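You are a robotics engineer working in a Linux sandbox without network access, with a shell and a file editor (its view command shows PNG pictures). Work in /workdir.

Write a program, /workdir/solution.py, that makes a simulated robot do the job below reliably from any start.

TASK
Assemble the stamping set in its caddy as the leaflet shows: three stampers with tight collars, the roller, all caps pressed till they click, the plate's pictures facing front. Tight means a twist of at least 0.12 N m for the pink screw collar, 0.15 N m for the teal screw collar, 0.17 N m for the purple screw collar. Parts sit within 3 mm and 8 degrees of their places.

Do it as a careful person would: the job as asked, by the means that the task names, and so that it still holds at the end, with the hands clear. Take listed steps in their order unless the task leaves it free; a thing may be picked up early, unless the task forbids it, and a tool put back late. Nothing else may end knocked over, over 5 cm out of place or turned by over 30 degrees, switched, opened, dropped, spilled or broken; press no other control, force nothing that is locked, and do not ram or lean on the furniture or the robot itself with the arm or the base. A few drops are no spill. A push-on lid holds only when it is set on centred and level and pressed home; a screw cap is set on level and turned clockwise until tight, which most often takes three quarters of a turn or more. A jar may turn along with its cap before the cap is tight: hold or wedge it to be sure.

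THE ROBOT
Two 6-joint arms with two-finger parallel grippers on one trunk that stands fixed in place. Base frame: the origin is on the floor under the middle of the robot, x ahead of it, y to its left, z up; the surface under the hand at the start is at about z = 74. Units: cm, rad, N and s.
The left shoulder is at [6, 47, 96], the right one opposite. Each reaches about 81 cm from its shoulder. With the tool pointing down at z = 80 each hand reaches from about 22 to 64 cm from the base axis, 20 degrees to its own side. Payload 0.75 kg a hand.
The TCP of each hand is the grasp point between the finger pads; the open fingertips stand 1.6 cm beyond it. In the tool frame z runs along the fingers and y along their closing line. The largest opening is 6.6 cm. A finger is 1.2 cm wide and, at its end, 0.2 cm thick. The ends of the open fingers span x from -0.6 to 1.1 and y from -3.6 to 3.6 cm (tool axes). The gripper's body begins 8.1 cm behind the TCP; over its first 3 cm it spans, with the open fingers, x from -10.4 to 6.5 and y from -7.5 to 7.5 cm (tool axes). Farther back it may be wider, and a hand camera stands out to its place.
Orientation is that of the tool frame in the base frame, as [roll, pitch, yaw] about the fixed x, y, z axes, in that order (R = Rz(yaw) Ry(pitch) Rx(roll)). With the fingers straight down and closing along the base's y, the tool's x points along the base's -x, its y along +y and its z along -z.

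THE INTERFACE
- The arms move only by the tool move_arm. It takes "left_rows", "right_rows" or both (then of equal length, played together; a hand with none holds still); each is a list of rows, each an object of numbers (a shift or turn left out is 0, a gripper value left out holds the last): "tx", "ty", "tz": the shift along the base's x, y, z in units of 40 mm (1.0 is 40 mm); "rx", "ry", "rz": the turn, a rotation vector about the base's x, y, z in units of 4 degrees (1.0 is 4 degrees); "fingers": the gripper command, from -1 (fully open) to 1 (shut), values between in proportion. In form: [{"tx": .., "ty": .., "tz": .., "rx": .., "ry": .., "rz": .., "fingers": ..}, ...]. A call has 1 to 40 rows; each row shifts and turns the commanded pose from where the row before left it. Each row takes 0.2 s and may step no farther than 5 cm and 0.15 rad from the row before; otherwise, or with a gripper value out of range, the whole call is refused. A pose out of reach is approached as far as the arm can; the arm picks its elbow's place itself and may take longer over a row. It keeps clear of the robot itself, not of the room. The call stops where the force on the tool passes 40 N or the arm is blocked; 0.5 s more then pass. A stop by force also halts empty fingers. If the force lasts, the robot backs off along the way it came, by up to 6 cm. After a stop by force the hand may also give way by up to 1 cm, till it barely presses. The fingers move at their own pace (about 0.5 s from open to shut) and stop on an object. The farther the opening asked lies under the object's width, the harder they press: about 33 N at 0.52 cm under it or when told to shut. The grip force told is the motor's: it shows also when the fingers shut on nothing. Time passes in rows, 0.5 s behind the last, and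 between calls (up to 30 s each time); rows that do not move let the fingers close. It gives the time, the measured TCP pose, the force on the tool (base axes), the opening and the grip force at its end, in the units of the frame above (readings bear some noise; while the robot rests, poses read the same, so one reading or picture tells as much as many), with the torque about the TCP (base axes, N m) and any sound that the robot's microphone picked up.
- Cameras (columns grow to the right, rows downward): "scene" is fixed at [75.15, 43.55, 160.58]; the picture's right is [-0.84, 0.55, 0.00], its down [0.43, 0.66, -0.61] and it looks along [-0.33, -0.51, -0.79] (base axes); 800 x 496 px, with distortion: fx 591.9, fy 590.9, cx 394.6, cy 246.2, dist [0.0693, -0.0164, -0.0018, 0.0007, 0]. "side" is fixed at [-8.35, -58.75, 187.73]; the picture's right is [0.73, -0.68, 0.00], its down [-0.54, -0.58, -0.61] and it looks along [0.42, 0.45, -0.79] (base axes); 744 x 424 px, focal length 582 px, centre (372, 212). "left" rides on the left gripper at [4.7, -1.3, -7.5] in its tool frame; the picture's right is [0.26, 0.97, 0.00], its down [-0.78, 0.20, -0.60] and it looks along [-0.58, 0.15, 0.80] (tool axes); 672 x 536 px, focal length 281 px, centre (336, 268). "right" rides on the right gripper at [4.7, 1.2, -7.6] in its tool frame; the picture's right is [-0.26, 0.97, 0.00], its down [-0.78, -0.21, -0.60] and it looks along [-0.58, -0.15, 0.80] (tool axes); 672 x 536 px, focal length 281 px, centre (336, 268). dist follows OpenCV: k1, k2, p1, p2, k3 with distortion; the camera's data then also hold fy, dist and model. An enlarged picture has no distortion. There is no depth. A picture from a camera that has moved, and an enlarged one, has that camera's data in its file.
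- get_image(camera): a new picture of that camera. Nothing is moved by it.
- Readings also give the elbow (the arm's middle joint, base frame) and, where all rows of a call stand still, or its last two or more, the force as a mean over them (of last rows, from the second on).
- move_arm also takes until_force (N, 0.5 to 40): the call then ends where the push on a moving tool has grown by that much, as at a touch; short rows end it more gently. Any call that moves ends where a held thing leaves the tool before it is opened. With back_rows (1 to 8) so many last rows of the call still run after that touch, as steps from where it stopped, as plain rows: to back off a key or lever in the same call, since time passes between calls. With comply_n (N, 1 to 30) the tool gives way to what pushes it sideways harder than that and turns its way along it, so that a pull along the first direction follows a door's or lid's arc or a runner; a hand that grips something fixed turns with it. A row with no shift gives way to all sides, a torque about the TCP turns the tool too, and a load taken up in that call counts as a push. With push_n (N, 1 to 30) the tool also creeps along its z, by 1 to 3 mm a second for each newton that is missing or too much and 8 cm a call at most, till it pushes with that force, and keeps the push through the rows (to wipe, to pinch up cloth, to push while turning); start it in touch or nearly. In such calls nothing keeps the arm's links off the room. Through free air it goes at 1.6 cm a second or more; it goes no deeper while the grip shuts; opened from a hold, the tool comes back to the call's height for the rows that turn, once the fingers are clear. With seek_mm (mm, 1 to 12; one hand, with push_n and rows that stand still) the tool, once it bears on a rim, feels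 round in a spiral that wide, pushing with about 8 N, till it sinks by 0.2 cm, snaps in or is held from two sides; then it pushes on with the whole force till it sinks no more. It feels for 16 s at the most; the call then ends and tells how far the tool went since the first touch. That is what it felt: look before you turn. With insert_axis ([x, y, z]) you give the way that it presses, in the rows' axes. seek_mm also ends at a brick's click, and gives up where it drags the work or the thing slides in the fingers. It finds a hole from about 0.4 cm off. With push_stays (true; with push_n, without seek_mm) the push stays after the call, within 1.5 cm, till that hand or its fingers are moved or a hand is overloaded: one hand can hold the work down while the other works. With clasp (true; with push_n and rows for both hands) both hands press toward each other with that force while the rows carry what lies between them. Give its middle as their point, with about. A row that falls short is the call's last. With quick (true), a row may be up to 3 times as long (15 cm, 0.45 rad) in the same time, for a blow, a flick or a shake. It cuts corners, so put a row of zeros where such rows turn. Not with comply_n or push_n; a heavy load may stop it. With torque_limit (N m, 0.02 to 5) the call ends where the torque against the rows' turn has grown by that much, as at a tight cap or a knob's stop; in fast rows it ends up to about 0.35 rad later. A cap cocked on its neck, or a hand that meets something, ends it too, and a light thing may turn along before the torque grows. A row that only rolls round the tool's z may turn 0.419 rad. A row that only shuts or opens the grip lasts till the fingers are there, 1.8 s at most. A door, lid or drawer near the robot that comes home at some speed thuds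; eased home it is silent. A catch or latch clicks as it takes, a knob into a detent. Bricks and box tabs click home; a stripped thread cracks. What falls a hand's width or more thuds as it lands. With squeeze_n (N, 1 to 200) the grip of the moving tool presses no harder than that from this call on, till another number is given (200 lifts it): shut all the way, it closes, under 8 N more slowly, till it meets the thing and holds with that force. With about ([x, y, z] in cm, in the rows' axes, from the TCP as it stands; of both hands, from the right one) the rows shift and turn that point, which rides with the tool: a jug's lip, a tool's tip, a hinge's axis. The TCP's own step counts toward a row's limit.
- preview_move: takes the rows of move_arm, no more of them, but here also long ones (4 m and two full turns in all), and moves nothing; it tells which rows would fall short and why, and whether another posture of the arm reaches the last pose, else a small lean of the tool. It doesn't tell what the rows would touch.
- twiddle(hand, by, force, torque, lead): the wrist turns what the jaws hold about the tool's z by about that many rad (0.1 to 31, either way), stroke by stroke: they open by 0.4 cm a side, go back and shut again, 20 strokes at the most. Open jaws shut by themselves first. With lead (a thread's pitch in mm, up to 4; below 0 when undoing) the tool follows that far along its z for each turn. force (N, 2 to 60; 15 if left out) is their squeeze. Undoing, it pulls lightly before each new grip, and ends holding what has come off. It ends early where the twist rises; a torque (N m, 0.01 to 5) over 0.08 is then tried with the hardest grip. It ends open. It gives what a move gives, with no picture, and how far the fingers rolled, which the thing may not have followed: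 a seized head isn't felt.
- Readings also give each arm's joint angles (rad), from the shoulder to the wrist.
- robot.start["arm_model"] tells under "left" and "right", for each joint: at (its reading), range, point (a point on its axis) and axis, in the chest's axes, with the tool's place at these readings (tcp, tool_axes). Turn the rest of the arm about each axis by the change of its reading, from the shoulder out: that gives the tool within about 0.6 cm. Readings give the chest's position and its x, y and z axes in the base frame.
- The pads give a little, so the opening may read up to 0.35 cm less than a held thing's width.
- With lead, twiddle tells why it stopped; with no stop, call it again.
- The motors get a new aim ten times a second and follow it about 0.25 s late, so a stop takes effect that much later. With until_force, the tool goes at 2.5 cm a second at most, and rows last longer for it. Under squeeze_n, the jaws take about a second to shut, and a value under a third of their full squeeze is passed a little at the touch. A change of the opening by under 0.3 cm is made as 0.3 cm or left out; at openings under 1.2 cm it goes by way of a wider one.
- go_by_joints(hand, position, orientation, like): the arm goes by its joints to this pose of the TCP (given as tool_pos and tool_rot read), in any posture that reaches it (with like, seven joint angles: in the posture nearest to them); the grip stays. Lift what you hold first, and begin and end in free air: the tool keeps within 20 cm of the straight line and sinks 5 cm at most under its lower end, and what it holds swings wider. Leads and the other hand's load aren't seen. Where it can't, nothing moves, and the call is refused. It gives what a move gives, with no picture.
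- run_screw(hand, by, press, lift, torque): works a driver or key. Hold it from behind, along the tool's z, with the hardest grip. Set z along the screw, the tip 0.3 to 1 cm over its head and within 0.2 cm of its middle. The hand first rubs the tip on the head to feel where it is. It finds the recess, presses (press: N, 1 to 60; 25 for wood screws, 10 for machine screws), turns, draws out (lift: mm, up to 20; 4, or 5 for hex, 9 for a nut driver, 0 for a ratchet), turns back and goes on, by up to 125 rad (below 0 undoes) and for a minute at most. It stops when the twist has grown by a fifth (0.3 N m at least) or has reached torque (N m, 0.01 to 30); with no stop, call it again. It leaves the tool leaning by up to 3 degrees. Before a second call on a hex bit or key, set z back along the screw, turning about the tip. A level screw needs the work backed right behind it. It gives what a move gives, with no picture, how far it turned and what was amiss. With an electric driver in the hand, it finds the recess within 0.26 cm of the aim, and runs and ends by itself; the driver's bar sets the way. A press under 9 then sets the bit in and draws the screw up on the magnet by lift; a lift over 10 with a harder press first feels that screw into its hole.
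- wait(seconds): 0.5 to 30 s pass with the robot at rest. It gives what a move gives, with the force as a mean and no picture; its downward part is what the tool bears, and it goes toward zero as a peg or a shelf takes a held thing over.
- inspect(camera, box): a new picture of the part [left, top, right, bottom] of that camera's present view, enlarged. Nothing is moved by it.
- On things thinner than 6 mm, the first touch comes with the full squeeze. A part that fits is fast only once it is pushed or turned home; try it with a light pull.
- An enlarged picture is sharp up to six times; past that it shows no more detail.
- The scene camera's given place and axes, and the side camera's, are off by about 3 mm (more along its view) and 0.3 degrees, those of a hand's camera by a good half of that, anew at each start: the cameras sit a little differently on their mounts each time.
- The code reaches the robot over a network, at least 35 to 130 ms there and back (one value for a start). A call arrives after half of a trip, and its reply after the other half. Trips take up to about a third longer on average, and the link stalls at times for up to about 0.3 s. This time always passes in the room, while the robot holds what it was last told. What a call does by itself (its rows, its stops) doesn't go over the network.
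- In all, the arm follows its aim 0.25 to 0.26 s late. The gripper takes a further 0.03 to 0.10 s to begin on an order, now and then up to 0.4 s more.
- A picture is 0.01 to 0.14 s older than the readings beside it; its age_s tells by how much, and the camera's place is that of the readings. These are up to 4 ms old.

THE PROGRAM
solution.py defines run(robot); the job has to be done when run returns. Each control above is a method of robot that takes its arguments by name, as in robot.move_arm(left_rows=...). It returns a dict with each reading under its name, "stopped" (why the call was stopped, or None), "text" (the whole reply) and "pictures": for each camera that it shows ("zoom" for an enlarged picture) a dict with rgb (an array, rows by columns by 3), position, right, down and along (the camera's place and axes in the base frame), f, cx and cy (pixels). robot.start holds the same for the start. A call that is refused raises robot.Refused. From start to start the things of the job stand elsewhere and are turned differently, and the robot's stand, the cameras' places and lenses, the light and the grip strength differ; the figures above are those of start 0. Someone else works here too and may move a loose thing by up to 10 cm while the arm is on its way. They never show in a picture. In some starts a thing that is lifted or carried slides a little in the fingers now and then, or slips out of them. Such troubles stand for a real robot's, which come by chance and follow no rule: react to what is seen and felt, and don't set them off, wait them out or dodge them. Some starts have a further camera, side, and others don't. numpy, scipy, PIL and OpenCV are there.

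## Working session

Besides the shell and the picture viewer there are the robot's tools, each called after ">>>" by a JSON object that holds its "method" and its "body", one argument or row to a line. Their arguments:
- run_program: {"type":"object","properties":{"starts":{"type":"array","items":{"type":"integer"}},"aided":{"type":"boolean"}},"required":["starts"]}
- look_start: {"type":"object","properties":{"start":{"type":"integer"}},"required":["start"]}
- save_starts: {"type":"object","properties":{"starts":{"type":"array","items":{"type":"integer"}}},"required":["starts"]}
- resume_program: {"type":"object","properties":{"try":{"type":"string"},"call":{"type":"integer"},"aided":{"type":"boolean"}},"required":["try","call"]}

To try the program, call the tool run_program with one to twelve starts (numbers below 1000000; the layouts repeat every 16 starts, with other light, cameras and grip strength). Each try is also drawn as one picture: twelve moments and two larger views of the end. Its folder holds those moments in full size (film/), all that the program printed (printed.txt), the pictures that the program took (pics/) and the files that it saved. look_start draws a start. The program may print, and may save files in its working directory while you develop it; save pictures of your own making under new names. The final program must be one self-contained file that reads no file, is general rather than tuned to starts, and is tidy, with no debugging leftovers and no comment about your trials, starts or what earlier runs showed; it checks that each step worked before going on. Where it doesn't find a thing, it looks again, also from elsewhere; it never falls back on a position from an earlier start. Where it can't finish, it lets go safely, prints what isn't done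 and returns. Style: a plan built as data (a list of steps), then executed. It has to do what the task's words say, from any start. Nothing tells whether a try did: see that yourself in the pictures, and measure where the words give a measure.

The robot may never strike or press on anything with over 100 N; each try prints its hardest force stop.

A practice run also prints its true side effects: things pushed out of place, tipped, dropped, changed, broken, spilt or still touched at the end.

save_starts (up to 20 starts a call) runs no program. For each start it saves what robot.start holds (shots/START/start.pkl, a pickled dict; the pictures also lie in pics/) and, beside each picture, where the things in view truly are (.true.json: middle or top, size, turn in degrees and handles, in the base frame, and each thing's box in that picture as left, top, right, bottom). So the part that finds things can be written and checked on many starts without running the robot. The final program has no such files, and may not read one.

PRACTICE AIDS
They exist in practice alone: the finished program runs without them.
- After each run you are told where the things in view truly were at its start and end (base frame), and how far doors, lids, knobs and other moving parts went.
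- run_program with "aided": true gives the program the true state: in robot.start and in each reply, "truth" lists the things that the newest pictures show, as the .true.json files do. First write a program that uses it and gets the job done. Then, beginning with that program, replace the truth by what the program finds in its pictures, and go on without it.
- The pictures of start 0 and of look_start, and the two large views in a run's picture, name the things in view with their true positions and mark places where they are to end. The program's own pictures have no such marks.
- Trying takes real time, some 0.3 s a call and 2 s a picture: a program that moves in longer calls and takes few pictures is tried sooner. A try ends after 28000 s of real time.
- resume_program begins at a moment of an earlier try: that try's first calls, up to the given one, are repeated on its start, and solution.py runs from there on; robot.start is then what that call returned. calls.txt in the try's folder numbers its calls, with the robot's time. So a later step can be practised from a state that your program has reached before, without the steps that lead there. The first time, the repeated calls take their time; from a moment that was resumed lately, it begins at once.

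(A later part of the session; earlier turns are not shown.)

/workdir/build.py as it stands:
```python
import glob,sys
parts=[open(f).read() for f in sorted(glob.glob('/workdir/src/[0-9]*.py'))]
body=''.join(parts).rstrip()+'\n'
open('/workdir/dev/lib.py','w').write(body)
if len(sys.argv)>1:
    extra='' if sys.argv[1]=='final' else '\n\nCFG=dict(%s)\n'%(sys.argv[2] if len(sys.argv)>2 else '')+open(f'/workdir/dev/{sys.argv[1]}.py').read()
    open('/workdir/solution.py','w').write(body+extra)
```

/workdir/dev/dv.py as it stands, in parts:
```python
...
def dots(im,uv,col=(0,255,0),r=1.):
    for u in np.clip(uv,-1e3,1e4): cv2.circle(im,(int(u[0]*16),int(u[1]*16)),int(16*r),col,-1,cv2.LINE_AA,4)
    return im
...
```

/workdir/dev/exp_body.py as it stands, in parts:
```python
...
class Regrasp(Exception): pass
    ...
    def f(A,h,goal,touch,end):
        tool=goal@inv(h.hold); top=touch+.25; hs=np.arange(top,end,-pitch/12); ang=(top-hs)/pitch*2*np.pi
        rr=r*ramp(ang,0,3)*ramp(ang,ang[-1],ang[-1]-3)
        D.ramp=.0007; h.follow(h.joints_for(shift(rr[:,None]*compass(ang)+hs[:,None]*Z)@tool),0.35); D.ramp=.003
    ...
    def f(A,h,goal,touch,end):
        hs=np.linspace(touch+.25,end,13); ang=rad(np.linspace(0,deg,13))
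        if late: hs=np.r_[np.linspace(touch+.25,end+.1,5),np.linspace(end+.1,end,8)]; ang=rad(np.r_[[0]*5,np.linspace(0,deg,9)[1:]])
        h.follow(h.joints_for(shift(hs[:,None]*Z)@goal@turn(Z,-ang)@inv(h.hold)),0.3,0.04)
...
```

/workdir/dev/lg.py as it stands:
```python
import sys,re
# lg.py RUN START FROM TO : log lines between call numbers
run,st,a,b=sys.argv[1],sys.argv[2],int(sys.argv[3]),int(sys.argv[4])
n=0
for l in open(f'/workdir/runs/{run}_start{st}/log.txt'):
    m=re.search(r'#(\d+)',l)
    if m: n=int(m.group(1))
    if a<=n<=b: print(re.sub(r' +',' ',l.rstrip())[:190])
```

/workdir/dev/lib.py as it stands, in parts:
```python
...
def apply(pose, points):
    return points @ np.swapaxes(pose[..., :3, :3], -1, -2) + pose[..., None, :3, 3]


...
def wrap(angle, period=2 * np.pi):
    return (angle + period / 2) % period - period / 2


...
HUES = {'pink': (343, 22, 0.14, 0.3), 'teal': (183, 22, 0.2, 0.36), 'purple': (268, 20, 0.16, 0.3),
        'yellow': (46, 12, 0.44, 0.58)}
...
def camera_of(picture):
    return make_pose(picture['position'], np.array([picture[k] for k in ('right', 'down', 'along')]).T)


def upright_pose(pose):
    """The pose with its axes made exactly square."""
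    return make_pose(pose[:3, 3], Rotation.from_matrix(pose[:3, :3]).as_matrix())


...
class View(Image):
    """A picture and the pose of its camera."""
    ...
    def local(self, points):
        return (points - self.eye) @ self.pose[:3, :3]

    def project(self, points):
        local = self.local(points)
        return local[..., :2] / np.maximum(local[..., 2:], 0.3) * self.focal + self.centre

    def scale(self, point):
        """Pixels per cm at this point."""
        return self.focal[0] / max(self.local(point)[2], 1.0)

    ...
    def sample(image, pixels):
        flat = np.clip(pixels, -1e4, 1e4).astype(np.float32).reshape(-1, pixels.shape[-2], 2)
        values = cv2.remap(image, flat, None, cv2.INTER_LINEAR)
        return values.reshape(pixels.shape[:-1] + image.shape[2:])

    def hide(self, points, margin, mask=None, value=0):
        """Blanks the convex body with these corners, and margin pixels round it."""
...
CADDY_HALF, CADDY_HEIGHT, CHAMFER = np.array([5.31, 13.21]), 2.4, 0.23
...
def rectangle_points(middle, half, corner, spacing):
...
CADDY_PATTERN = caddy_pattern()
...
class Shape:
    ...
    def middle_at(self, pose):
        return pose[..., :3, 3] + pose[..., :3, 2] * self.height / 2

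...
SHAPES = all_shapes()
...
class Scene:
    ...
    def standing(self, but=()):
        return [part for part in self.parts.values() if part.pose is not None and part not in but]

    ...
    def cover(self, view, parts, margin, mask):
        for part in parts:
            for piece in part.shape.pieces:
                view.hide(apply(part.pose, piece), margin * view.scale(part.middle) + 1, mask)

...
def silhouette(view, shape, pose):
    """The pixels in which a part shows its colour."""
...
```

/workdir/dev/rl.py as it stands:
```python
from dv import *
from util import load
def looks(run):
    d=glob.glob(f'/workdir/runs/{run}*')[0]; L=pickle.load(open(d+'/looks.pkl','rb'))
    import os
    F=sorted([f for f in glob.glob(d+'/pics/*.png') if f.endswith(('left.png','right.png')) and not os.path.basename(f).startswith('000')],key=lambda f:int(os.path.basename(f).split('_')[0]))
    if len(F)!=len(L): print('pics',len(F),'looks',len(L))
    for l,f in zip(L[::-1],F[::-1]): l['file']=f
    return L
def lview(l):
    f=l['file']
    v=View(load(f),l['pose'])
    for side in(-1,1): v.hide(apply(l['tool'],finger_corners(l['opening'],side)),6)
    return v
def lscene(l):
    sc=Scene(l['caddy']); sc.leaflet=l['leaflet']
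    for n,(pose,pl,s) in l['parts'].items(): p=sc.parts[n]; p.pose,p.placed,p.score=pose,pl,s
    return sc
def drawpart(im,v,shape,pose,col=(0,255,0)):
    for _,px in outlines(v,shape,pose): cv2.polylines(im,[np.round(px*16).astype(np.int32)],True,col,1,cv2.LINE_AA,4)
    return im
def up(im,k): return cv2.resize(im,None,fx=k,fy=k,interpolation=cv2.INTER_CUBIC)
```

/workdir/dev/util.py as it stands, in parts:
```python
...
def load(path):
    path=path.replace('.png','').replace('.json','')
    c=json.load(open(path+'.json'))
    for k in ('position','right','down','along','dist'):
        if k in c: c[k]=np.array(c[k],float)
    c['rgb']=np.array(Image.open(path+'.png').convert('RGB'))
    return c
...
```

View /workdir/tmp/a.png

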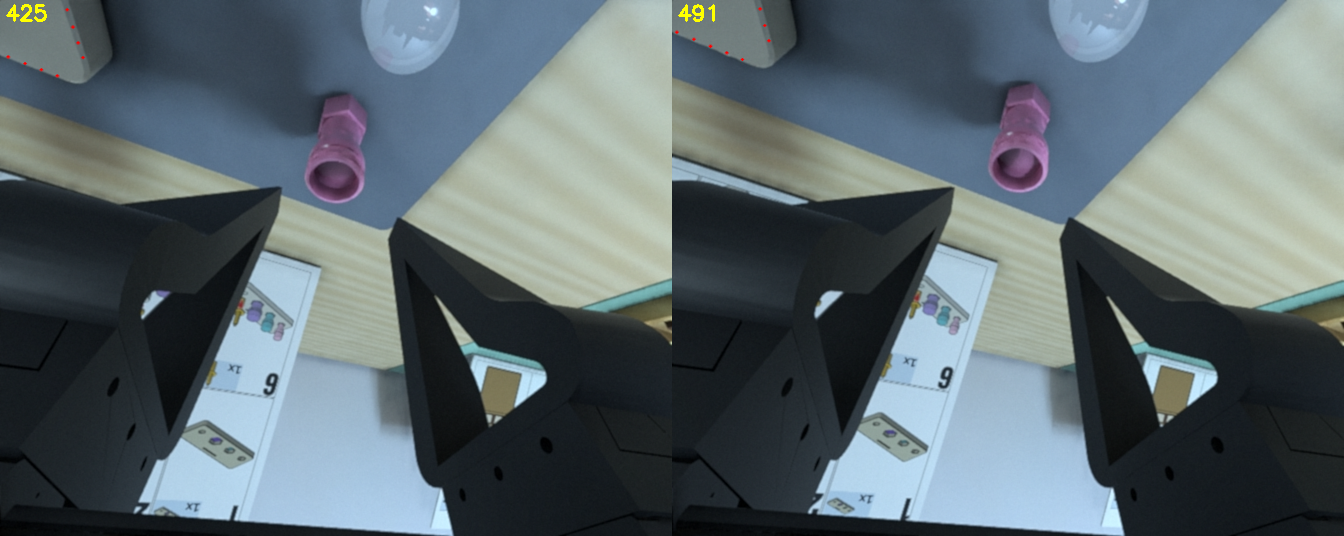

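```bash
cd /workdir; cat src/30_view.py; sed -n 60,160p src/35_caddy.py
```

```text
# ---------------------------------------------------------------- pictures

# Hue and its spread in degrees, and the saturations between which a colour begins to count.
HUES = {'pink': (343, 22, 0.14, 0.3), 'teal': (183, 22, 0.2, 0.36), 'purple': (268, 20, 0.16, 0.3),
        'yellow': (46, 12, 0.44, 0.58)}


def ramp(value, low, high):
    return np.clip((value - low) / (high - low), 0, 1)


def camera_of(picture):
    return make_pose(picture['position'], np.array([picture[k] for k in ('right', 'down', 'along')]).T)


def upright_pose(pose):
    """The pose with its axes made exactly square."""
    return make_pose(pose[:3, 3], Rotation.from_matrix(pose[:3, :3]).as_matrix())


class Image:
    """Pixels and the feature maps made from them.

    Fineness is in pixels per cm; clear marks the usable pixels; zones number the backgrounds.
    """

    def __init__(self, rgb, fineness=None):
        self.rgb, self.fineness, self.maps = rgb, fineness, {}
        self.clear = np.ones(rgb.shape[:2], np.uint8)
        self.zones = np.zeros_like(self.clear)

    def feature(self, name):
        if name not in self.maps:
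            self.maps[name] = self.compute(name).astype(np.float32)
        return self.maps[name]

    def compute(self, name):
        if name == 'smooth':
            return cv2.GaussianBlur(self.rgb.astype(np.float32), (0, 0), 0.8)
        smooth = self.feature('smooth')
        if name == 'hsv':
            return cv2.cvtColor(smooth / 255, cv2.COLOR_RGB2HSV)
        if name == 'light':
            return np.log(smooth.mean(2) + 15)
        if name == 'warmth':
            return np.log((smooth[..., 0] + 15) / (smooth[..., 2] + 15))
        if name == 'blue':
            red, green, blue = np.moveaxis(smooth, 2, 0)
            blueness = (blue - np.maximum(green, 2 * red - green)) / (blue + 30)
            behind = [blueness[self.zones == zone] for zone in np.unique(self.zones)]
            usual = np.clip(max(np.percentile(values, 35) for values in behind if values.size > blueness.size / 12), 0, 0.13)
            return ramp(blueness, usual + 0.03, usual + 0.2)
        hue, saturation, value = np.moveaxis(self.feature('hsv'), 2, 0)
        if name == 'saturation':
            return saturation
        if name == 'pale':
            return self.paleness() * ramp(saturation, 0.4, 0.28)
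        middle, width, pale, full = HUES[name]
        fitting = ramp(np.abs(wrap(hue - middle, 360)), 1.4 * width, 0.8 * width)
        return fitting * ramp(saturation, pale, full) * ramp(saturation * value, 0.02, 0.05)

    def paleness(self):
        """How much whiter each pixel is than any background that may lie behind it."""
        result = np.ones(self.clear.shape, np.float32)
        margin = np.ones((2 * int(0.25 * self.fineness) + 3,) * 2, np.uint8)
        for zone in np.unique(self.zones):
            inside = (self.zones == zone) & (self.clear > 0)
            if inside.sum() > self.fineness ** 2:
                filled = np.where(inside[..., None], self.rgb, np.median(self.rgb[inside], 0).astype(np.uint8))
                behind = cv2.medianBlur(filled, min(int(4.5 * self.fineness) * 2 + 1, 255))
                red, _, blue = np.moveaxis(np.log((self.feature('smooth') + 15) / (behind + 15.0)), 2, 0)
                whiter = ramp(np.maximum(blue, 1.6 * (blue - red) + 0.3 * np.minimum(red, 0)), 0.03, 0.2)
                near = cv2.dilate((self.zones == zone).astype(np.uint8), margin) > 0
                result[near] = np.minimum(result, whiter)[near]
        return result

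    def evidence(self, colour):
        """How much each pixel looks like a part of this colour, the glints on it included."""
        likeness = self.feature(colour)
        if colour in ('pale', 'blue'):
            return likeness
        if (colour, 'glints') not in self.maps:
            light, glints = self.feature('light'), np.zeros_like(likeness)
            for outline in cv2.findContours((likeness > 0.5).astype(np.uint8), cv2.RETR_EXTERNAL, cv2.CHAIN_APPROX_SIMPLE)[0]:
                if len(outline) > 8:
                    hull = cv2.fillConvexPoly(np.zeros_like(self.clear), cv2.convexHull(outline), 1) > 0
                    usual = np.median(light[hull & (likeness > 0.5)])
                    glints[hull] = ramp(light[hull], usual + 0.2, usual + 0.5) * ramp(self.feature('warmth')[hull], 0.25, 0.12)
            self.maps[colour, 'glints'] = np.maximum(likeness, 0.8 * glints)
        return self.maps[colour, 'glints']


class View(Image):
    """A picture and the pose of its camera."""

    def __init__(self, picture, pose):
        self.pose, self.registered, rgb = pose, False, picture['rgb']
        self.focal = np.array([picture['f'], picture.get('fy', picture['f'])])
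        self.centre = np.array([picture['cx'], picture['cy']]) - 0.5
        if 'dist' in picture:
            matrix = np.array([[self.focal[0], 0, self.centre[0]], [0, self.focal[1], self.centre[1]], [0, 0, 1]])
            rgb = cv2.undistort(rgb, matrix, np.asarray(picture['dist'], float))
        super().__init__(rgb)

    def crop(self, point, half, fineness):
        """The view straight toward a point, out to half cm from it, at no more than this fineness."""
        along = unit(point - self.eye)
        right = unit(np.cross(self.pose[:3, 1], along))
        axes, distance = np.c_[right, np.cross(along, right), along], norm(point - self.eye)
        native = self.scale(point)
        fineness = min(fineness, max(native, 8.0))
        size, focal = 2 * int(half * fineness), fineness * distance
        grid = np.dstack([*(np.indices((size, size))[::-1] - (size - 1) / 2) / focal, np.ones((size, size))])
        pixels = self.project(self.eye + grid @ axes.T * distance)
        rgb = cv2.GaussianBlur(self.rgb, (0, 0), 0.4 * native / fineness) if native > 1.3 * fineness else self.rgb
        crop = View({'rgb': self.sample(rgb, pixels), 'f': focal, 'cx': size / 2, 'cy': size / 2}, make_pose(self.eye, axes))
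        crop.fineness = fineness
        crop.clear = (self.sample(self.clear.astype(np.float32), pixels) > 0.99).astype(np.uint8)
        return crop

    @property
    def eye(self):
        return self.pose[:3, 3]

    def local(self, points):
        return (points - self.eye) @ self.pose[:3, :3]

    def project(self, points):
        local = self.local(points)
        return local[..., :2] / np.maximum(local[..., 2:], 0.3) * self.focal + self.centre

    def scale(self, point):
        """Pixels per cm at this point."""
        return self.focal[0] / max(self.local(point)[2], 1.0)

    def on_level(self, pixels, height):
        rays = np.concatenate([(pixels - self.centre) / self.focal, np.ones_like(pixels[..., :1])], -1)
        rays = rays @ self.pose[:3, :3].T
        return self.eye + rays * (height - self.eye[2]) / np.minimum(rays[..., 2:], -1e-3)

    @staticmethod
    def sample(image, pixels):
        flat = np.clip(pixels, -1e4, 1e4).astype(np.float32).reshape(-1, pixels.shape[-2], 2)
        values = cv2.remap(image, flat, None, cv2.INTER_LINEAR)
        return values.reshape(pixels.shape[:-1] + image.shape[2:])

    def hide(self, points, margin, mask=None, value=0):
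        """Blanks the convex body with these corners, and margin pixels round it."""
        local = self.local(points)
        ahead, behind = local[local[:, 2] >= 0.5], local[local[:, 2] < 0.5]
        if not len(ahead):
            return
        share = (ahead[:, None, 2:] - 0.5) / (ahead[:, None, 2:] - behind[None, :, 2:])
        local = np.r_[ahead, (ahead[:, None] + share * (behind[None] - ahead[:, None])).reshape(-1, 3)]
        hull = cv2.convexHull(np.round(local[:, :2] / local[:, 2:] * self.focal + self.centre).astype(np.int32))
        mask = self.clear if mask is None else mask
        cv2.fillConvexPoly(mask, hull, value)
        cv2.polylines(mask, [hull], True, value, max(1, int(2 * margin)))


@dataclass
class Edges:
    """Points on a model's edges, the outward normals in the picture and what to look for there."""
    points: np.ndarray
    normals: np.ndarray
    style: np.ndarray
    colour: str = ''


OUTLINE, CREASE, DARKER, WARMER = range(4)


def edge_strength(view, edges, pixels):
    """How much each place along each normal (at half-pixel steps) looks like the edge sought."""
    def fall(values, gap):
        padded = np.pad(values, [(0, 0), (gap, gap)] + [(0, 0)] * (values.ndim - 2), 'edge')
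        return padded[:, :-2 * gap], padded[:, 2 * gap:]

    if not edges.colour:
        darker = np.subtract(*fall(view.sample(view.feature('light'), pixels), 2))
        warmer = -np.subtract(*fall(view.sample(view.feature('warmth'), pixels), 2))
        return np.where(edges.style[:, None] == DARKER, darker, warmer)
    inner, outer = fall(view.sample(view.feature('smooth'), pixels), 2)
    contrast = norm(inner - outer, axis=-1) / (0.5 * norm(inner + outer, axis=-1) + 50)
    on_outline = edges.style[:, None] == OUTLINE
    if edges.colour == 'pale':
        bluer = (inner - outer)[..., 2] / (0.5 * (inner + outer)[..., 2] + 30)
        greyer = -np.subtract(*fall(view.sample(view.feature('saturation'), pixels), 2))
        return np.where(on_outline, 1.5 * (np.maximum(bluer, 0) + np.maximum(greyer, 0)), contrast)
    inside, outside = fall(view.sample(view.feature(edges.colour), pixels), 5)
    return contrast * np.where(on_outline, inside * (1 - 0.85 * outside), np.maximum(inside, outside))


def find_edges(view, edges, reach, clear):
    """Distances (pixels) along the normals to the picture's edges, and which were found and in view."""
    steps = np.arange(-np.ceil(reach) - 2.5, np.ceil(reach) + 2.6, 0.5)
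    middles = view.project(edges.points)
    pixels = middles[:, None] + steps[:, None] * edges.normals[:, None]
    usable = view.sample(clear, pixels) > 0
    strength = edge_strength(view, edges, pixels)
    peaks = (strength >= np.roll(strength, 1, 1)) & (strength >= np.roll(strength, -1, 1))
    peaks &= (np.abs(steps) <= reach) & np.roll(usable, 3, 1) & np.roll(usable, -3, 1)
    best = np.clip(np.argmax(strength * peaks * np.exp(-0.7 * (steps / reach) ** 2), 1), 1, len(steps) - 2)
    rows = np.arange(len(best))
    before, peak, after = (strength[rows, best + k] for k in (-1, 0, 1))
    offsets = steps[best] + 0.25 * np.clip((before - after) / np.minimum(before - 2 * peak + after, -1e-6), -1, 1)
    middle = len(steps) // 2
    in_view = usable[:, middle - 3] & usable[:, middle + 3] & (view.local(edges.points)[:, 2] > 2)
    return offsets, in_view & peaks[rows, best] & (peak > 0.025), in_view


@dataclass
class Fit:
    pose: np.ndarray
    information: np.ndarray
    support: float
    count: int


def fit_edges(views, model, pose, freedom, reaches, pivot=None, masks=None):
    """Fits a pose to the edges in the views.

    model(view, pose) gives the edges; freedom is the 6 x n matrix whose columns are the
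    twists about the pivot, one standard deviation long, by which the pose may be off.
    """
    pivot = pose[:3, 3] if pivot is None else pivot
    start, amounts = shift(-pivot) @ pose, np.zeros(freedom.shape[1])
    masks = masks or [view.clear for view in views]
    information, support, count = np.zeros((6, 6)), 0.0, 0
    for reach in reaches:
        slopes, offsets, count = [np.zeros((0, 6))], [np.zeros(0)], 0
        for view, clear in zip(views, masks):
            edges = model(view, pose)
            if not len(edges.points):
                continue
            offset, found, in_view = find_edges(view, edges, reach, clear)
            local, normals = view.local(edges.points[found]), edges.normals[found] * view.focal
            along = np.c_[normals, -(normals * local[:, :2]).sum(1) / local[:, 2]] / local[:, 2:]
            along = along @ view.pose[:3, :3].T
            slopes.append(np.c_[along, np.cross(edges.points[found] - pivot - freedom[:3] @ amounts, along)])
            offsets.append(offset[found])
            count += in_view.sum()
        slopes, offsets = np.concatenate(slopes), np.concatenate(offsets)
        design, change, width = slopes @ freedom, np.zeros_like(amounts), max(0.3 * reach, 0.6)
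        weights = np.ones(len(offsets))
        for spread in (2 * width, width, width, width):
            weights = 1 / (1 + ((offsets - design @ change) / spread) ** 2) ** 2 / (2 * width) ** 2
            normal = design.T @ (design * weights[:, None]) + np.eye(len(amounts))
            change = np.linalg.solve(normal, design.T @ (weights * offsets) - amounts)
        amounts = amounts + change
        twist = freedom @ amounts
        pose = make_pose(pivot + twist[:3], rotation_of(twist[3:])) @ start
        information = slopes.T @ (slopes * weights[:, None])
        support = (np.abs(offsets - design @ change) < 0.6 * reach).sum() / max(count, 1)
    return Fit(pose, information, support, count)


def best_placing(view, feature, points, signs, place, spread, tries=1500, rounds=5, seed=0):
    """Searches by sampling for the placing at which a pattern of signs best matches a feature map.

    place(amounts) gives the poses of the pattern's points for rows of amounts.
    """
    random = np.random.default_rng(seed)
    image = np.dstack([cv2.GaussianBlur(feature, (0, 0), 1.5), view.clear.astype(np.float32)])
    middle, scatter, best, score = np.zeros(len(spread)), np.diag(spread), None, -1.0
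    for _ in range(rounds):
        amounts = middle + random.standard_normal((tries, len(spread))) @ scatter.T
        amounts[0] = middle if best is None else best
        values, seen = np.moveaxis(view.sample(image, view.project(apply(place(amounts), points))), -1, 0)
        total = seen.sum(1, keepdims=True) + 1e-6
        values = values - (values * seen).sum(1, keepdims=True) / total
        pattern = signs - (signs * seen).sum(1, keepdims=True) / total
        scores = (values * pattern * seen).sum(1) / np.sqrt(
            (values ** 2 * seen).sum(1) * (pattern ** 2 * seen).sum(1) + 1.0)
        scores *= np.minimum(total[:, 0] / (0.35 * len(points)), 1)
        elite = amounts[np.argsort(-scores)[:25]]
        best, score = elite[0], scores.max()
        middle = elite[:5].mean(0)
        scatter = np.linalg.cholesky(np.cov(elite.T) + np.diag((0.02 * spread) ** 2))
    return best, score


    board = points - Z * (CADDY_HEIGHT + BOARD_HEIGHT / 2 * side_seen)
    points, outward = apply(pose, np.r_[top, board]), np.r_[walls, sides] @ pose[:3, :3].T
    style = np.r_[np.full(len(top), DARKER), np.full(len(board), WARMER)]
    return Edges(points, picture_normals(view, points, np.cross(Z, outward), outward), style)


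def caddy_pattern():
    """Points on the bright caddy (+1) and on the dark board and in the sockets (-1)."""
    top, board = rectangle_points((0, 0), CADDY_HALF, 1.0, 1.0), -CADDY_HEIGHT * Z
    bright = [top[:, :3] - top[:, 3:] * inset for inset in (0.5, 1.2)]
    dark = [top[:, :3] + top[:, 3:] * offset + board for offset in (2.2, 3.6)]
    ring = compass(np.arange(8) * np.pi / 4)
    for colour, middle in SOCKETS.items():
        bright.append(np.r_[middle, 0] + ring * (SOCKET_SIZES[colour] + 0.8))
        dark.append(np.r_[middle, 0] + ring * SOCKET_SIZES[colour] * 0.55)
    bright, dark = np.concatenate(bright), np.concatenate(dark)
    return np.r_[bright, dark], np.r_[np.ones(len(bright)), -np.ones(len(dark))]


CADDY_PATTERN = caddy_pattern()


def caddy_look(view):
    """High on the cream caddy, low on the grey board and on coloured things."""
    warmth = view.feature('warmth')
    return view.feature('light') + 2 * np.minimum(warmth, 0.15) - 2 * np.maximum(view.feature('saturation') - 0.25, 0)


def find_caddy(view):
    """The caddy's pose from a view of the whole table, or None."""
    height = TABLE_HEIGHT + BOARD_HEIGHT + CADDY_HEIGHT
    look, found = caddy_look(view), []
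    for x, y in itertools.product((36, 46, 56), (-22, -10, 2, 14)):
        def place(amounts):
            return shift(np.array([x, y, height]) + amounts * [1, 1, 0]) @ turn(Z, amounts[:, 2])
        amounts, score = best_placing(view, look, *CADDY_PATTERN, place, np.array([4, 4, 0.15]), 500, 4)
        found.append((score, place(amounts[None])[0]))
    score, pose = max(found, key=lambda item: item[0])
    fit = fit_edges([view], partial(caddy_edges, with_board=True), pose, np.diag([1, 1, 0, 0, 0, 0.05]), (6, 4, 3, 2, 2))
    return fit.pose if score > 0.55 and fit.support > 0.35 else None


def fit_caddy(view, caddy, freedom, mask, with_board=False):
    """Fits the caddy, which may seem off by the freedom's twists about the eye; its own edges give the support."""
    def place(amounts):
        return nudge(shift(view.eye), amounts @ freedom.T) @ shift(-view.eye) @ caddy

    doubt = view.focal[0] * norm(freedom[3:]) + view.scale(caddy[:3, 3]) * norm(freedom[:3])
    reaches, fits = [r for r in (14, 10, 7, 5) if r < 1.5 * doubt] + [4, 3, 2, 2], []
    for seed in range(8 if doubt > 14 else 1):
        start = caddy
        if seed:
            spread = np.full(freedom.shape[1], 1.2)
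            start = place(best_placing(view, caddy_look(view), *CADDY_PATTERN, place, spread, seed=seed)[0][None])[0]
        fit = fit_edges([view], partial(caddy_edges, with_board=with_board), start, freedom, reaches, view.eye, [mask])
        offsets, found, in_view = find_edges(view, caddy_edges(view, fit.pose), 2, mask)
        fits.append(replace(fit, support=(found & (np.abs(offsets) < 1.2)).sum() / max(in_view.sum(), 25), count=in_view.sum()))
        if fits[-1].support > SURE_SUPPORT or (seed > 1 and max(fit.count for fit in fits) < 25):
            break
    return max(fits, key=lambda fit: fit.support)


def sliding_freedom(view, caddy, reach):
    """The twists about the eye by which the caddy may have slid on the board."""
    turning = np.r_[np.cross(Z, view.eye - caddy[:3, 3]), Z] / 15
    return reach * np.c_[np.eye(6)[:, :2], turning]


LEAFLET_HALF, LEAFLET_LEAN = 21.0, rad(30)


def leaflet_pattern():
    """Points on the white leaflet (+1) and on the table in front of it and beside it (-1)."""
    across, up = np.linspace(-1, 1, 30)[:, None] * Y, np.sin(LEAFLET_LEAN) * X + np.cos(LEAFLET_LEAN) * Z
    white = [across * (LEAFLET_HALF - 0.7) + up * height for height in (0.6, 1.5)]
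    wood = [across * (LEAFLET_HALF + 3) - X * ahead for ahead in (0.6, 1.5)]
    for side, height in itertools.product((-Y, Y), (1, 2, 3, 4, 5)):
        white.append([side * (LEAFLET_HALF - inset) + up * height for inset in (0.7, 2.0)])
        wood.append([side * (LEAFLET_HALF + offset) + up * height for offset in (0.7, 2.0)])
    white, wood = np.concatenate(white), np.concatenate(wood)
    return np.r_[white, wood], np.r_[np.ones(len(white)), -np.ones(len(wood))]


def find_leaflet(views, caddy):
    """The pose of the middle of the leaflet's lower edge, or None."""
    points, signs = leaflet_pattern()
    beyond = caddy @ shift([BOARD_MIDDLE[0] + BOARD_HALF[0] + 8, 0, -CADDY_HEIGHT - BOARD_HEIGHT])

    def place(amounts):
        return beyond @ shift(amounts * [1, 1, 0]) @ turn(Z, amounts[:, 2])

    found = []
    for view in views:
        amounts, score = best_placing(view, -10 * view.feature('saturation'), points, signs, place, np.array([3, 8, 0.15]))
        pose = place(amounts[None])[0]
        found.append((score * view.sample(view.clear, view.project(apply(pose, points))).mean() ** 0.5, pose))
    score, pose = max(found, key=lambda item: item[0])
    return pose if score > 0.5 else None
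```

```bash
cd /workdir/dev; cat dv.py | head -30; cat util.py | head -30; ls ../shots | wc -l; ls ../shots | tr '\n' ' '; cat > c1.py <<'EOF'
from rl import *
import sys
from multiprocessing import Pool
top=rectangle_points((0,0),CADDY_HALF,1.0,1.0); TOP=np.concatenate([top[:,:3]-top[:,3:]*i for i in(.6,1.2)])
def one(run):
    L=looks(run); out={}
    for hand in('left','right'):
        cad=[];brd=[]; hs={c:[] for c in HUES}
        for l in [l for l in L if l['hand']==hand][:45]:
            v=lview(l); sc=lscene(l); m=v.clear.copy(); sc.cover(v,sc.standing(),.4,m)
            for pts,acc in((TOP,cad),(top[:,:3]+top[:,3:]*3.5-2.4*Z,brd)):
                px=v.project(apply(l['caddy'],pts)); ok=v.sample(m,px)>0
                if ok.sum()>25: acc.append(np.median(v.sample(v.rgb,px)[ok],0))
            for n,(pose,pl,s) in l['parts'].items():
                sh=SHAPES[n]
                if pose is None or sh.colour not in HUES or v.local(sh.middle_at(pose))[2]<5 or v.scale(sh.middle_at(pose))<11: continue
                m=cv2.erode(silhouette(v,sh,pose),np.ones((7,7)))&v.clear
                if m.sum()>200: hs[sh.colour].append(np.median(v.rgb[m>0],0))
        out[hand]=(np.array(cad),np.array(brd),{c:np.array(a) for c,a in hs.items()})
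    return run,out
if __name__=='__main__':
    runs=[d.split('/')[-1] for r in('024','027') for d in sorted(glob.glob(f'/workdir/runs/{r}_start*'))]
    R=Pool(6).map(one,runs); pickle.dump(R,open('/workdir/tmp/col.pkl','wb'))
EOF
nproc; time python c1.py 2>&1 | tail -5
```

```text
from lib import *
import pickle,time,glob,json
from util import load,truth,sheet
np.set_printoptions(precision=2,suppress=True,linewidth=200)
def dots(im,uv,col=(0,255,0),r=1.):
    for u in np.clip(uv,-1e3,1e4): cv2.circle(im,(int(u[0]*16),int(u[1]*16)),int(16*r),col,-1,cv2.LINE_AA,4)
    return im
def shot(s,cam='scene'):
    p=pickle.load(open(f'/workdir/shots/{s}/start.pkl','rb'))['pictures'][cam]
    return View(p,upright_pose(camera_of(p)))
def pics(run):
    P=pickle.load(open(glob.glob(f'/workdir/runs/{run:03d}_*/pics.pkl')[0],'rb'))
    for p in P: p['pic']['rgb']=cv2.imdecode(p['pic']['png'],1)
    return P
def tag(im,t):
    im=np.ascontiguousarray(im).copy(); cv2.putText(im,t,(4,14),0,.5,(255,255,0),1,cv2.LINE_AA); return im
def rpics(d):
    P=pickle.load(open(f'/workdir/runs/{d}/pics.pkl','rb'))
    for p in P: p['pic']['rgb']=cv2.imdecode(p['pic']['png'],1)
    return P
import json, numpy as np, cv2, pickle, glob
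from PIL import Image
def load(path):
    path=path.replace('.png','').replace('.json','')
    c=json.load(open(path+'.json'))
    for k in ('position','right','down','along','dist'):
        if k in c: c[k]=np.array(c[k],float)
    c['rgb']=np.array(Image.open(path+'.png').convert('RGB'))
    return c
def Rc(c): return np.array([c['right'],c['down'],c['along']]).T
def K(c): return np.array([[c['f'],0,c['cx']],[0,c.get('fy',c['f']),c['cy']],[0,0,1.]])
def ray(c,uv):
    uv=np.array(uv,float).reshape(-1,1,2)
    n=cv2.undistortPoints(uv,K(c),c.get('dist',np.zeros(5))).reshape(-1,2)
    return np.c_[n,np.ones(len(n))]@Rc(c).T
def onz(c,uv,z):
    d=ray(c,uv); t=(z-c['position'][2])/d[:,2]
    return c['position']+d*t[:,None]
def proj(c,P):
    P=(np.array(P,float).reshape(-1,3)-c['position'])@Rc(c)
    return cv2.projectPoints(P,np.zeros(3),np.zeros(3),K(c),c.get('dist',np.zeros(5)))[0].reshape(-1,2)
def truth(s):
    T={}
    for f in glob.glob(f'/workdir/shots/{s}/pics/*.true.json'):
        for t in json.load(open(f))['things']: T[t['name']]=t
    return T
def ortho(c,z,x0,x1,y0,y1,s):
    # picture: up = +x, left = +y
    xs=x1-(np.arange(int((x1-x0)*s))+.5)/s; ys=y1-(np.arange(int((y1-y0)*s))+.5)/s
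    X,Y=np.meshgrid(xs,ys,indexing='ij')
16
0 1 10 11 12 13 14 15 2 3 4 5 6 7 8 9 2
real	0m22.828s
user	0m42.732s
sys	0m1.435s
```

```bash
cd /workdir/dev; cat > c2.py <<'EOF'
from rl import *
R=pickle.load(open('/workdir/tmp/col.pkl','rb'))
def hs(c): h=cv2.cvtColor(np.float32(c).reshape(-1,1,3)/255,cv2.COLOR_RGB2HSV)[:,0]; return h
ref=np.median([np.median(o[0]/o[0][:,1:2],0) for _,d in R for o in d.values()],0); print(ref)
raw={c:[] for c in HUES}; bal={c:[] for c in HUES}
for run,d in R:
    for hand,(cad,brd,H) in d.items():
        r=cad/cad[:,1:2]; b=brd/brd[:,1:2]; g=ref/np.median(r,0); s=''
        for c,a in H.items():
            if not len(a): continue
            h0,h1=hs(a),hs(a*g); f=lambda h:(np.median(wrap(h[:,0]-HUES[c][0],360)),np.median(h[:,1]))
            raw[c].append(f(h0)); bal[c].append(f(h1)); s+=' %s %3.0f>%3.0f'%(c[:2],f(h0)[0],f(h1)[0])
        if abs(np.log(g)).max()>.06: print(run[-2:],hand[0],'G%3.0f'%np.median(cad[:,1]),np.median(r,0)[[0,2]],'sd',r.std(0)[[0,2]],'brd',np.median(b,0)[[0,2]],s)
for c in HUES: print(c,'raw',np.mean(raw[c],0),np.std(raw[c],0),np.min(raw[c],0),np.max(raw[c],0),'bal',np.mean(bal[c],0),np.std(bal[c],0),np.min(bal[c],0),np.max(bal[c],0))
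EOF
python c2.py
```

```text
[1.05 1.   0.91]
35 l G167 [1.02 0.98] sd [0.01 0.01] brd [0.92 1.16]  pi -15> -3 te   7>  2 pu  -8> -2 ye   1> -1
35 r G172 [1.01 0.98] sd [0.01 0.01] brd [0.91 1.16]  pi -13> -4 te   7>  0 pu  -7>  2 ye   2> -0
38 r G202 [1.12 0.85] sd [0. 0.] brd [1.03 0.98] 
39 r G185 [1.13 0.87] sd [0.02 0.03] brd [1.03 1.04]  pi  -7>-16 te  -0>  4 pu   9> -4 ye  -4>  0
49 r G165 [1.02 0.98] sd [0.01 0.01] brd [0.92 1.16]  pi -12> -0 te   6>  1 pu  -8> -3 ye  -1> -3
50 l G192 [0.97 0.98] sd [0.01 0.01] brd [0.87 1.16]  pi -20> -3 te   7>  0 pu -14> -5 ye   3> -2
54 r G170 [0.99 0.96] sd [0.01 0.01] brd [0.89 1.13]  pi -15> -3 te   5>  2 pu  -9> -2 ye   2> -2
57 l G131 [0.89 1.02] sd [0.01 0.01] brd [0.79 1.22]  pi -53>-11 te  11>  5 pu -20> -7 ye  21>  2
pink raw [-9.31  0.39] [24.03  0.05] [-158.35    0.32] [5.01 0.7 ] bal [-7.22  0.39] [22.77  0.05] [-157.82    0.34] [3.19 0.71]
teal raw [1.28 0.66] [3.53 0.11] [-5.46  0.4 ] [10.67  0.95] bal [0.9  0.66] [2.04 0.11] [-6.56  0.37] [6.15 0.94]
purple raw [-3.03  0.49] [9.21 0.08] [-50.5    0.08] [14.35  0.63] bal [-2.58  0.49] [6.8  0.07] [-45.52   0.15] [7.55 0.58]
yellow raw [-3.62  0.72] [19.61  0.08] [-126.69    0.36] [20.67  0.81] bal [-4.41  0.73] [19.44  0.07] [-128.7     0.37] [1.82 0.8 ]
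```

```bash
cd /workdir/dev; cat t5.py; ls ../runs/027_start50/pics | grep png | head -50 | tr '\n' ' '; python lg.py 027 50 1130 1360 | grep -v "genexpr\|restate" | cut -c1-150 | head -30
```

```text
from t4 import *
def parked_hulls():
    out=[]
    for sg in(1,-1):
        sh=np.array([6,47.*sg,96]); p=np.array([24,27.*sg,102]); T=shift(p)@tool_frame(heading(p-sh),0.)@shift(-PAD); q=joints_of(shift(-sh)@T)
        e,w,_=chain(q); J=sh+np.array([np.zeros(3),e,w])
        out+=[np.r_[a+5.5*BOX_CORNERS,b+5.5*BOX_CORNERS] for a,b in zip(J,J[1:])]
        out+=[apply(T,b.mean(0)+BOX_CORNERS*(b[1]-b[0]+2)/2) for b in GRIPPER_BOXES]+[apply(T,finger_corners(6.6,k)) for k in(-1,1)]
    return out
def views(P,cam):
    cad=P[0]['caddy']
    if cam=='hand': return [hv(p) for p in P if p['tag'] in('wide','cal')]
    if cam=='cal': return [hv(p) for p in P if p['tag'] in('cal',)]
    f=[p for p in P if p['tag']==cam]
    if not f: return []
    v=View(f[0]['pic'],f[0]['pose']); register(v,cad,np.diag(np.r_[[.4]*3,[.006]*3]**2)); V=[View(p['pic'],v.pose) for p in P if p['tag']==cam+' tile']
    for v in V:
        for h in parked_hulls(): v.hide(h,3)
    return V
if __name__=='__main__':
  for s in map(int,sys.argv[2:]):
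    P=rpics(f'020_start{s}'); cad=P[0]['caddy']; tr=P[-1]['truth']; t=time.time()
    sc=Scene(cad); sc.leaflet=find_leaflet(views(P,'cal'),cad)
    Finder(sc).search([views(P,c) for c in sys.argv[1].split(',')],list(sc.parts.values())); print(s,'%.1fs'%(time.time()-t),end=''); report(sc,tr)
000_left.png 000_right.png 000_scene.png 000_side.png 008_scene.png 011_left.png 015_left.png 019_left.png 022_left.png 026_left.png 030_left.png 036_right.png 040_right.png 044_right.png 047_right.png 051_right.png 055_right.png 059_scene.png 060_zoom.png 061_zoom.png 062_zoom.png 063_zoom.png 064_zoom.png 065_zoom.png 066_side.png 067_zoom.png 068_zoom.png 069_zoom.png 070_zoom.png 071_zoom.png 072_zoom.png 076_left.png 079_left.png 083_left.png 086_left.png 090_left.png 096_right.png 099_right.png 1004_right.png 1010_right.png 1013_right.png 102_right.png 106_right.png 109_right.png 1135_right.png 113_right.png 1141_right.png 1147_right.png 1153_right.png 1155_right.png  #1134 stroke 150 w3.90 -0.02 -0.00 0.03
 #1144 stroke 255 w4.00 -0.05 0.04 0.03
 #1154 stroke 360 w3.88 0.01 0.01 0.03
 #1164 stroke 465 w4.00 -0.00 0.05 0.02
 #1174 stroke 570 w3.88 -0.00 0.02 0.05
 #1184 stroke 675 w3.98 0.03 0.01 0.09
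 #1194 stroke 780 w3.89 0.02 0.02 0.06
 #1206 stroke 885 w3.98 -0.00 0.03 -0.01 0.02 0.02
 #1220 stroke 990 w3.90 0.01 0.01 0.01 0.00 0.00 0.05 0.01
 #1242 stroke 1082 w3.89 0.02 -0.03 -0.01 0.05 0.10 0.12 0.13 0.00 0.19 0.27 0.24 0.28 0.34 0.27 0.41 TIGHT
 #1247 check_seated teal collar s0.88 sup0.85 moved [0.05 0.04 0.01] err [0.16 0.05 0.01] tilt 1/0
 => truth [46.5, -3.1, 80.8] tilt 0 yaw 37.0 off seat [-0.11 -0. -0. ]
STEP 10 put pink collar #1247 t1863
 TROUBLE #1247 the pink collar is not to be seen
 #1260 caddy slid [-0.19 -0.08 0. -0. 0. -0.01]
 #1278 look left: not registered
 #1289 look right: not registered
 #1301 survey 27s caddy [47.73 -6.83 77.2 ] leaflet [ 65.72 -13.58]
 LOST pink collar [54.5, -24.4, 75.6]
 LOST pink cap [32.3, -34.5, 75.8]
STEP 10 put pink collar #1301 t1917
 TROUBLE #1301 the pink collar is not to be seen
 #1332 look left: not registered
 #1343 look right: not registered
 #1355 survey 24s caddy [47.73 -6.83 77.2 ] leaflet [ 65.72 -13.58]
 LOST pink collar [54.5, -24.4, 75.6]
 LOST pink cap [32.3, -34.5, 75.8]
STEP 10 put pink collar #1355 t1972
 TROUBLE #1355 the pink collar is not to be seen
```

```bash
cd /workdir; sed -i 's/if len(colours) < 50:/if len(colours) < 30:/' src/35_caddy.py; python build.py; cd dev; sed -i 's/v.balance(g); groups/g is None or v.balance(g); groups/' sv.py; export OMP_NUM_THREADS=1 OPENBLAS_NUM_THREADS=1; time G=1 python sv.py 027
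```

```text
027_start48 37s cene[1.05 0.99 0.95] side[0.99 1.02 1.  ] | WRONG pink jelly [ -0.17 -40.69   0.83] s0.52 t100/99
027_start49 37s ceneNone side[1.05 1.01 0.94]
027_start50 23s cene[1.09 0.99 0.91] side[1.1  0.99 0.91]
027_start51 21s cene[1.   0.99 1.01] side[1.04 0.99 0.97] | WRONG purple barrel [-5.52  2.17 -0.13] s0.88 t1/0
027_start52 29s cene[0.92 1.01 1.07] side[0.98 1.   1.02]
027_start53 48s cene[1.01 0.99 1.  ] side[1.01 0.99 1.  ] | pink jelly 0.60 | purple jelly 0.61
027_start54 29s cene[1.04 1.   0.96] side[1.04 1.   0.96] | WRONG roll [ 0.46 -1.08 -0.45] s0.87 t0/0
027_start55 30s cene[0.97 1.01 1.02] side[1. 1. 1.] | WRONG purple jelly [ 0.08 -0.01  0.22] s0.76 t97/0
027_start56 39s cene[1.   0.99 1.01] sideNone
027_start57 30s cene[0.97 1.02 1.01] side[0.99 1.01 0.99]
027_start58 29s cene[0.98 1.   1.01] side[0.96 1.   1.04]
027_start63 30s cene[1.01 1.   0.99] side[1.04 1.   0.96] | WRONG purple barrel [ 1.05  5.   -0.08] s0.84 t0/0
real	3m20.604s
user	6m18.805s
sys	0m3.184s
```

```bash
cd /workdir/dev; cat > tmp_v.py <<'EOF'
from sv import *
ims=[]
for run,cam in(('027_start49','scene'),('027_start56','side')):
    L=looks(run); d=os.path.dirname(L[0]['file']); f=sorted(glob.glob(d+f'/*_{cam}.png'))[-1]; p=load(f); w=View(p,upright_pose(camera_of(p))); [w.hide(h,1) for h in parked()]
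    im=(w.rgb*(.5+.5*w.clear[...,None])).astype(np.uint8); dots(im,w.project(apply(L[-1]['caddy'],CADDY_PATTERN[0][CADDY_PATTERN[1]>0])),r=.7); ims.append(cv2.resize(im,(700,420))); print(w.eye)
cv2.imwrite('/workdir/tmp/a.png',np.concatenate(ims,1)[...,::-1])
EOF
python tmp_v.py
```

```text
[-18.11 -45.03 144.5 ]
[-11.08 -65.87 135.5 ]
```

View /workdir/tmp/a.png

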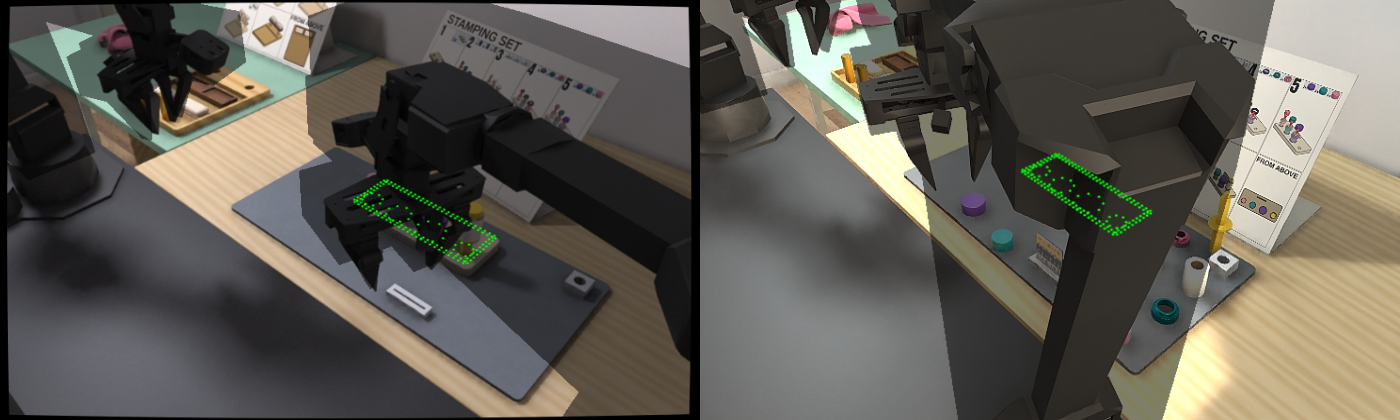

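>>> {"method": "save_starts", "body": {
  "starts": [100,101,102,103,104,105,106,107,108,109,110,111,112,113,114,115,116,117,118,119]
}}

```text
shots/100: start.pkl, pics/000_scene.true.json, pics/000_right.true.json, pics/000_left.true.json, pics/000_side.true.json
shots/101: start.pkl, pics/000_scene.true.json, pics/000_right.true.json, pics/000_left.true.json, pics/000_side.true.json
shots/102: start.pkl, pics/000_scene.true.json, pics/000_right.true.json, pics/000_left.true.json, pics/000_side.true.json
shots/103: start.pkl, pics/000_scene.true.json, pics/000_right.true.json, pics/000_left.true.json, pics/000_side.true.json
shots/104: start.pkl, pics/000_scene.true.json, pics/000_right.true.json, pics/000_left.true.json, pics/000_side.true.json
shots/105: start.pkl, pics/000_scene.true.json, pics/000_right.true.json, pics/000_left.true.json, pics/000_side.true.json
shots/106: start.pkl, pics/000_scene.true.json, pics/000_right.true.json, pics/000_left.true.json, pics/000_side.true.json
shots/107: start.pkl, pics/000_scene.true.json, pics/000_right.true.json, pics/000_left.true.json, pics/000_side.true.json
shots/108: start.pkl, pics/000_scene.true.json, pics/000_right.true.json, pics/000_left.true.json, pics/000_side.true.json
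shots/109: start.pkl, pics/000_scene.true.json, pics/000_right.true.json, pics/000_left.true.json, pics/000_side.true.json
shots/110: start.pkl, pics/000_scene.true.json, pics/000_right.true.json, pics/000_left.true.json, pics/000_side.true.json
shots/111: start.pkl, pics/000_scene.true.json, pics/000_right.true.json, pics/000_left.true.json, pics/000_side.true.json
shots/112: start.pkl, pics/000_scene.true.json, pics/000_right.true.json, pics/000_left.true.json, pics/000_side.true.json
shots/113: start.pkl, pics/000_scene.true.json, pics/000_right.true.json, pics/000_left.true.json, pics/000_side.true.json
shots/114: start.pkl, pics/000_scene.true.json, pics/000_right.true.json, pics/000_left.true.json, pics/000_side.true.json
shots/115: start.pkl, pics/000_scene.true.json, pics/000_right.true.json, pics/000_left.true.json, pics/000_side.true.json
shots/116: start.pkl, pics/000_scene.true.json, pics/000_right.true.json, pics/000_left.true.json, pics/000_side.true.json
shots/117: start.pkl, pics/000_scene.true.json, pics/000_right.true.json, pics/000_left.true.json, pics/000_side.true.json
shots/118: start.pkl, pics/000_scene.true.json, pics/000_right.true.json, pics/000_left.true.json, pics/000_side.true.json
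shots/119: start.pkl, pics/000_scene.true.json, pics/000_right.true.json, pics/000_left.true.json, pics/000_side.true.json
```

```bash
cd /workdir; cat src/20_arm.py
```

```text
# ---------------------------------------------------------------- arm model

UPPER_ARM, FOREARM, HAND = np.hypot(30.0, 6.0), 30.0, 20.0
ELBOW_STRAIGHT = np.arctan2(6.0, 30.0)
WRIST_TO_TOOL = turn(Y, -np.pi / 2) @ DOWN
JOINT_LOW = np.array([-3.0, -1.75, ELBOW_STRAIGHT + 0.24, -2.0, 0.25, -2.9])
JOINT_HIGH = np.array([3.0, 1.19, 2.75, 2.0, 2.12, 2.9])
READ_JOINTS = [0, 1, 3, 4, 5, 6]
CALIBRATION_SPREAD = np.r_[0.02, 0.02, 0.02, 0.06, 0.03, 0.07, [0.004] * 6, [0.17] * 3, [0.003] * 3, 0.6, 0.6, 0.4]
UNMODELLED_SPREAD = np.r_[[0.07] * 3, [0.003] * 3]


def chain(q):
    """Elbow, wrist and tool pose, all from the shoulder, at these joint angles."""
    yaw = turn(Z, q[..., 0])
    elbow = (yaw @ turn(Y, q[..., 1] + ELBOW_STRAIGHT - np.pi / 2))[..., :3, 0] * UPPER_ARM
    forearm = yaw @ turn(Y, q[..., 1] + q[..., 2] - np.pi / 2)
    wrist = elbow + forearm[..., :3, 0] * FOREARM
    tool = forearm @ turn(X, q[..., 3]) @ turn(Y, q[..., 4]) @ turn(X, q[..., 5]) @ WRIST_TO_TOOL
    tool[..., :3, 3] = wrist + tool[..., :3, 2] * HAND
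    return elbow, wrist, tool


def joints_of(tool):
    """Joint angles for a tool pose from the shoulder; out of reach, the elbow is straight."""
    wrist = tool[..., :3, 3] - tool[..., :3, 2] * HAND
    stretch = ((wrist ** 2).sum(-1) - UPPER_ARM ** 2 - FOREARM ** 2) / (2 * UPPER_ARM * FOREARM)
    bend = np.arccos(np.clip(stretch, -1, 1))
    rise = (np.arctan2(wrist[..., 2], norm(wrist[..., :2], axis=-1))
            + np.arctan2(FOREARM * np.sin(bend), UPPER_ARM + FOREARM * np.cos(bend)))
    waist, shoulder, elbow = heading(wrist), np.pi / 2 - ELBOW_STRAIGHT - rise, bend + ELBOW_STRAIGHT
    forearm = turn(Z, waist) @ turn(Y, shoulder + elbow - np.pi / 2)
    rest = np.swapaxes(forearm, -1, -2) @ tool @ WRIST_TO_TOOL.T
    return np.stack([waist, shoulder, elbow, np.arctan2(rest[..., 1, 0], -rest[..., 2, 0]),
                     np.arccos(np.clip(rest[..., 0, 0], -1, 1)),
                     np.arctan2(rest[..., 0, 1], rest[..., 0, 2])], -1)


def jacobian(q):
    step = 1e-5
    return twist_to(chain(q)[2], chain(q + step * np.eye(6))[2]).T / step


def gravity_torque(q):
    """Rough torque (N m) of the arm's own weight at each joint."""
    def energy(angles):
        elbow, wrist, tool = chain(angles)
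        return 0.0981 * (0.85 * elbow[..., 2] + 1.45 * wrist[..., 2] + 8 * tool[..., 2, 2])
    step = 1e-4
    return (energy(q)[..., None] - energy(q[..., None, :] + step * np.eye(6))) / step


def lifted(q, angle):
    """Joint angles with the wrist raised about the shoulder by this angle and the tool turned as before."""
    tool = chain(q)[2]
    tool[..., :3, 3] += chain(q - angle * np.eye(6)[1])[1] - chain(q)[1]
    return np.clip(joints_of(tool), JOINT_LOW - 0.08, JOINT_HIGH + 0.03)


def within_limits(q):
    return ((q >= JOINT_LOW) & (q <= JOINT_HIGH)).all(-1)


class ArmModel:
    """Where a hand and its camera truly are, learnt from pictures of the caddy.

    The calibration holds the joints' zero errors, their give under the arm's weight,
    the camera's error on its mount and a shift of the whole arm.
    """

    def __init__(self, shoulder, mount):
        self.shoulder, self.mount = shoulder, mount
        self.calibration = np.zeros(len(CALIBRATION_SPREAD))
        self.covariance = np.diag(CALIBRATION_SPREAD ** 2)
        self.sightings = []

    @property
    def calibrated(self):
        return len(self.sightings) >= 4

    def as_read(self, q):
        return shift(self.shoulder) @ chain(q)[2]

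    def joints_as_read(self, pose):
        return joints_of(shift(-self.shoulder) @ pose)

    def tool(self, q, calibration=None):
        c = self.calibration if calibration is None else calibration
        true_q = q + c[..., :6] + c[..., 6:12] * gravity_torque(q)
        return shift(self.shoulder + c[..., 18:]) @ chain(true_q)[2]

    def camera_on_tool(self, calibration=None):
        return nudge(self.mount, (self.calibration if calibration is None else calibration)[..., 12:18])

    def solve(self, pose):
        c = self.calibration
        true_q = joints_of(shift(-self.shoulder - c[18:]) @ pose)
        q = true_q - c[:6] - c[6:12] * gravity_torque(true_q - c[:6])
        q[..., 2] = np.where(true_q[..., 2] > ELBOW_STRAIGHT + 0.05, q[..., 2], 0.0)
        return q

    def camera(self, q):
        """Camera poses at joint angles q, and their slopes with the calibration."""
        step = 1e-5
        trials = self.calibration + step * np.eye(len(self.calibration) + 1, len(self.calibration), -1)
        poses = self.tool(q[..., None, :], trials) @ self.camera_on_tool(trials)
        slopes = twist_to(poses[..., :1, :, :], poses[..., 1:, :, :]) / step
        return poses[..., 0, :, :], np.swapaxes(slopes, -1, -2)

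    def predict(self, q):
        """Camera pose at q and its covariance."""
        pose, slopes = self.camera(q)
        return pose, slopes @ self.covariance @ slopes.T + np.diag(UNMODELLED_SPREAD ** 2)

    def learn(self, q, camera, information):
        """Takes in a measured camera pose and fits the calibration anew."""
        weight = information @ inv(np.eye(6) + np.diag(UNMODELLED_SPREAD ** 2) @ information)
        self.sightings.append((q, camera, weight))
        angles, cameras, weights = map(np.array, zip(*self.sightings))
        prior = np.diag(CALIBRATION_SPREAD ** -2.0)
        for step in range(3):
            poses, slopes = self.camera(angles)
            errors = twist_to(poses, cameras)
            misfit = np.einsum('ni,nij,nj->n', errors, weights, errors)
            trust = weights / (1 + (misfit / 30 if step else 0 * misfit))[:, None, None]
            self.covariance = inv(prior + np.einsum('nia,nij,njb->ab', slopes, trust, slopes, optimize=True))
            pull = np.einsum('nia,nij,nj->a', slopes, trust, errors) - prior @ self.calibration
            self.calibration = self.calibration + self.covariance @ pull
```

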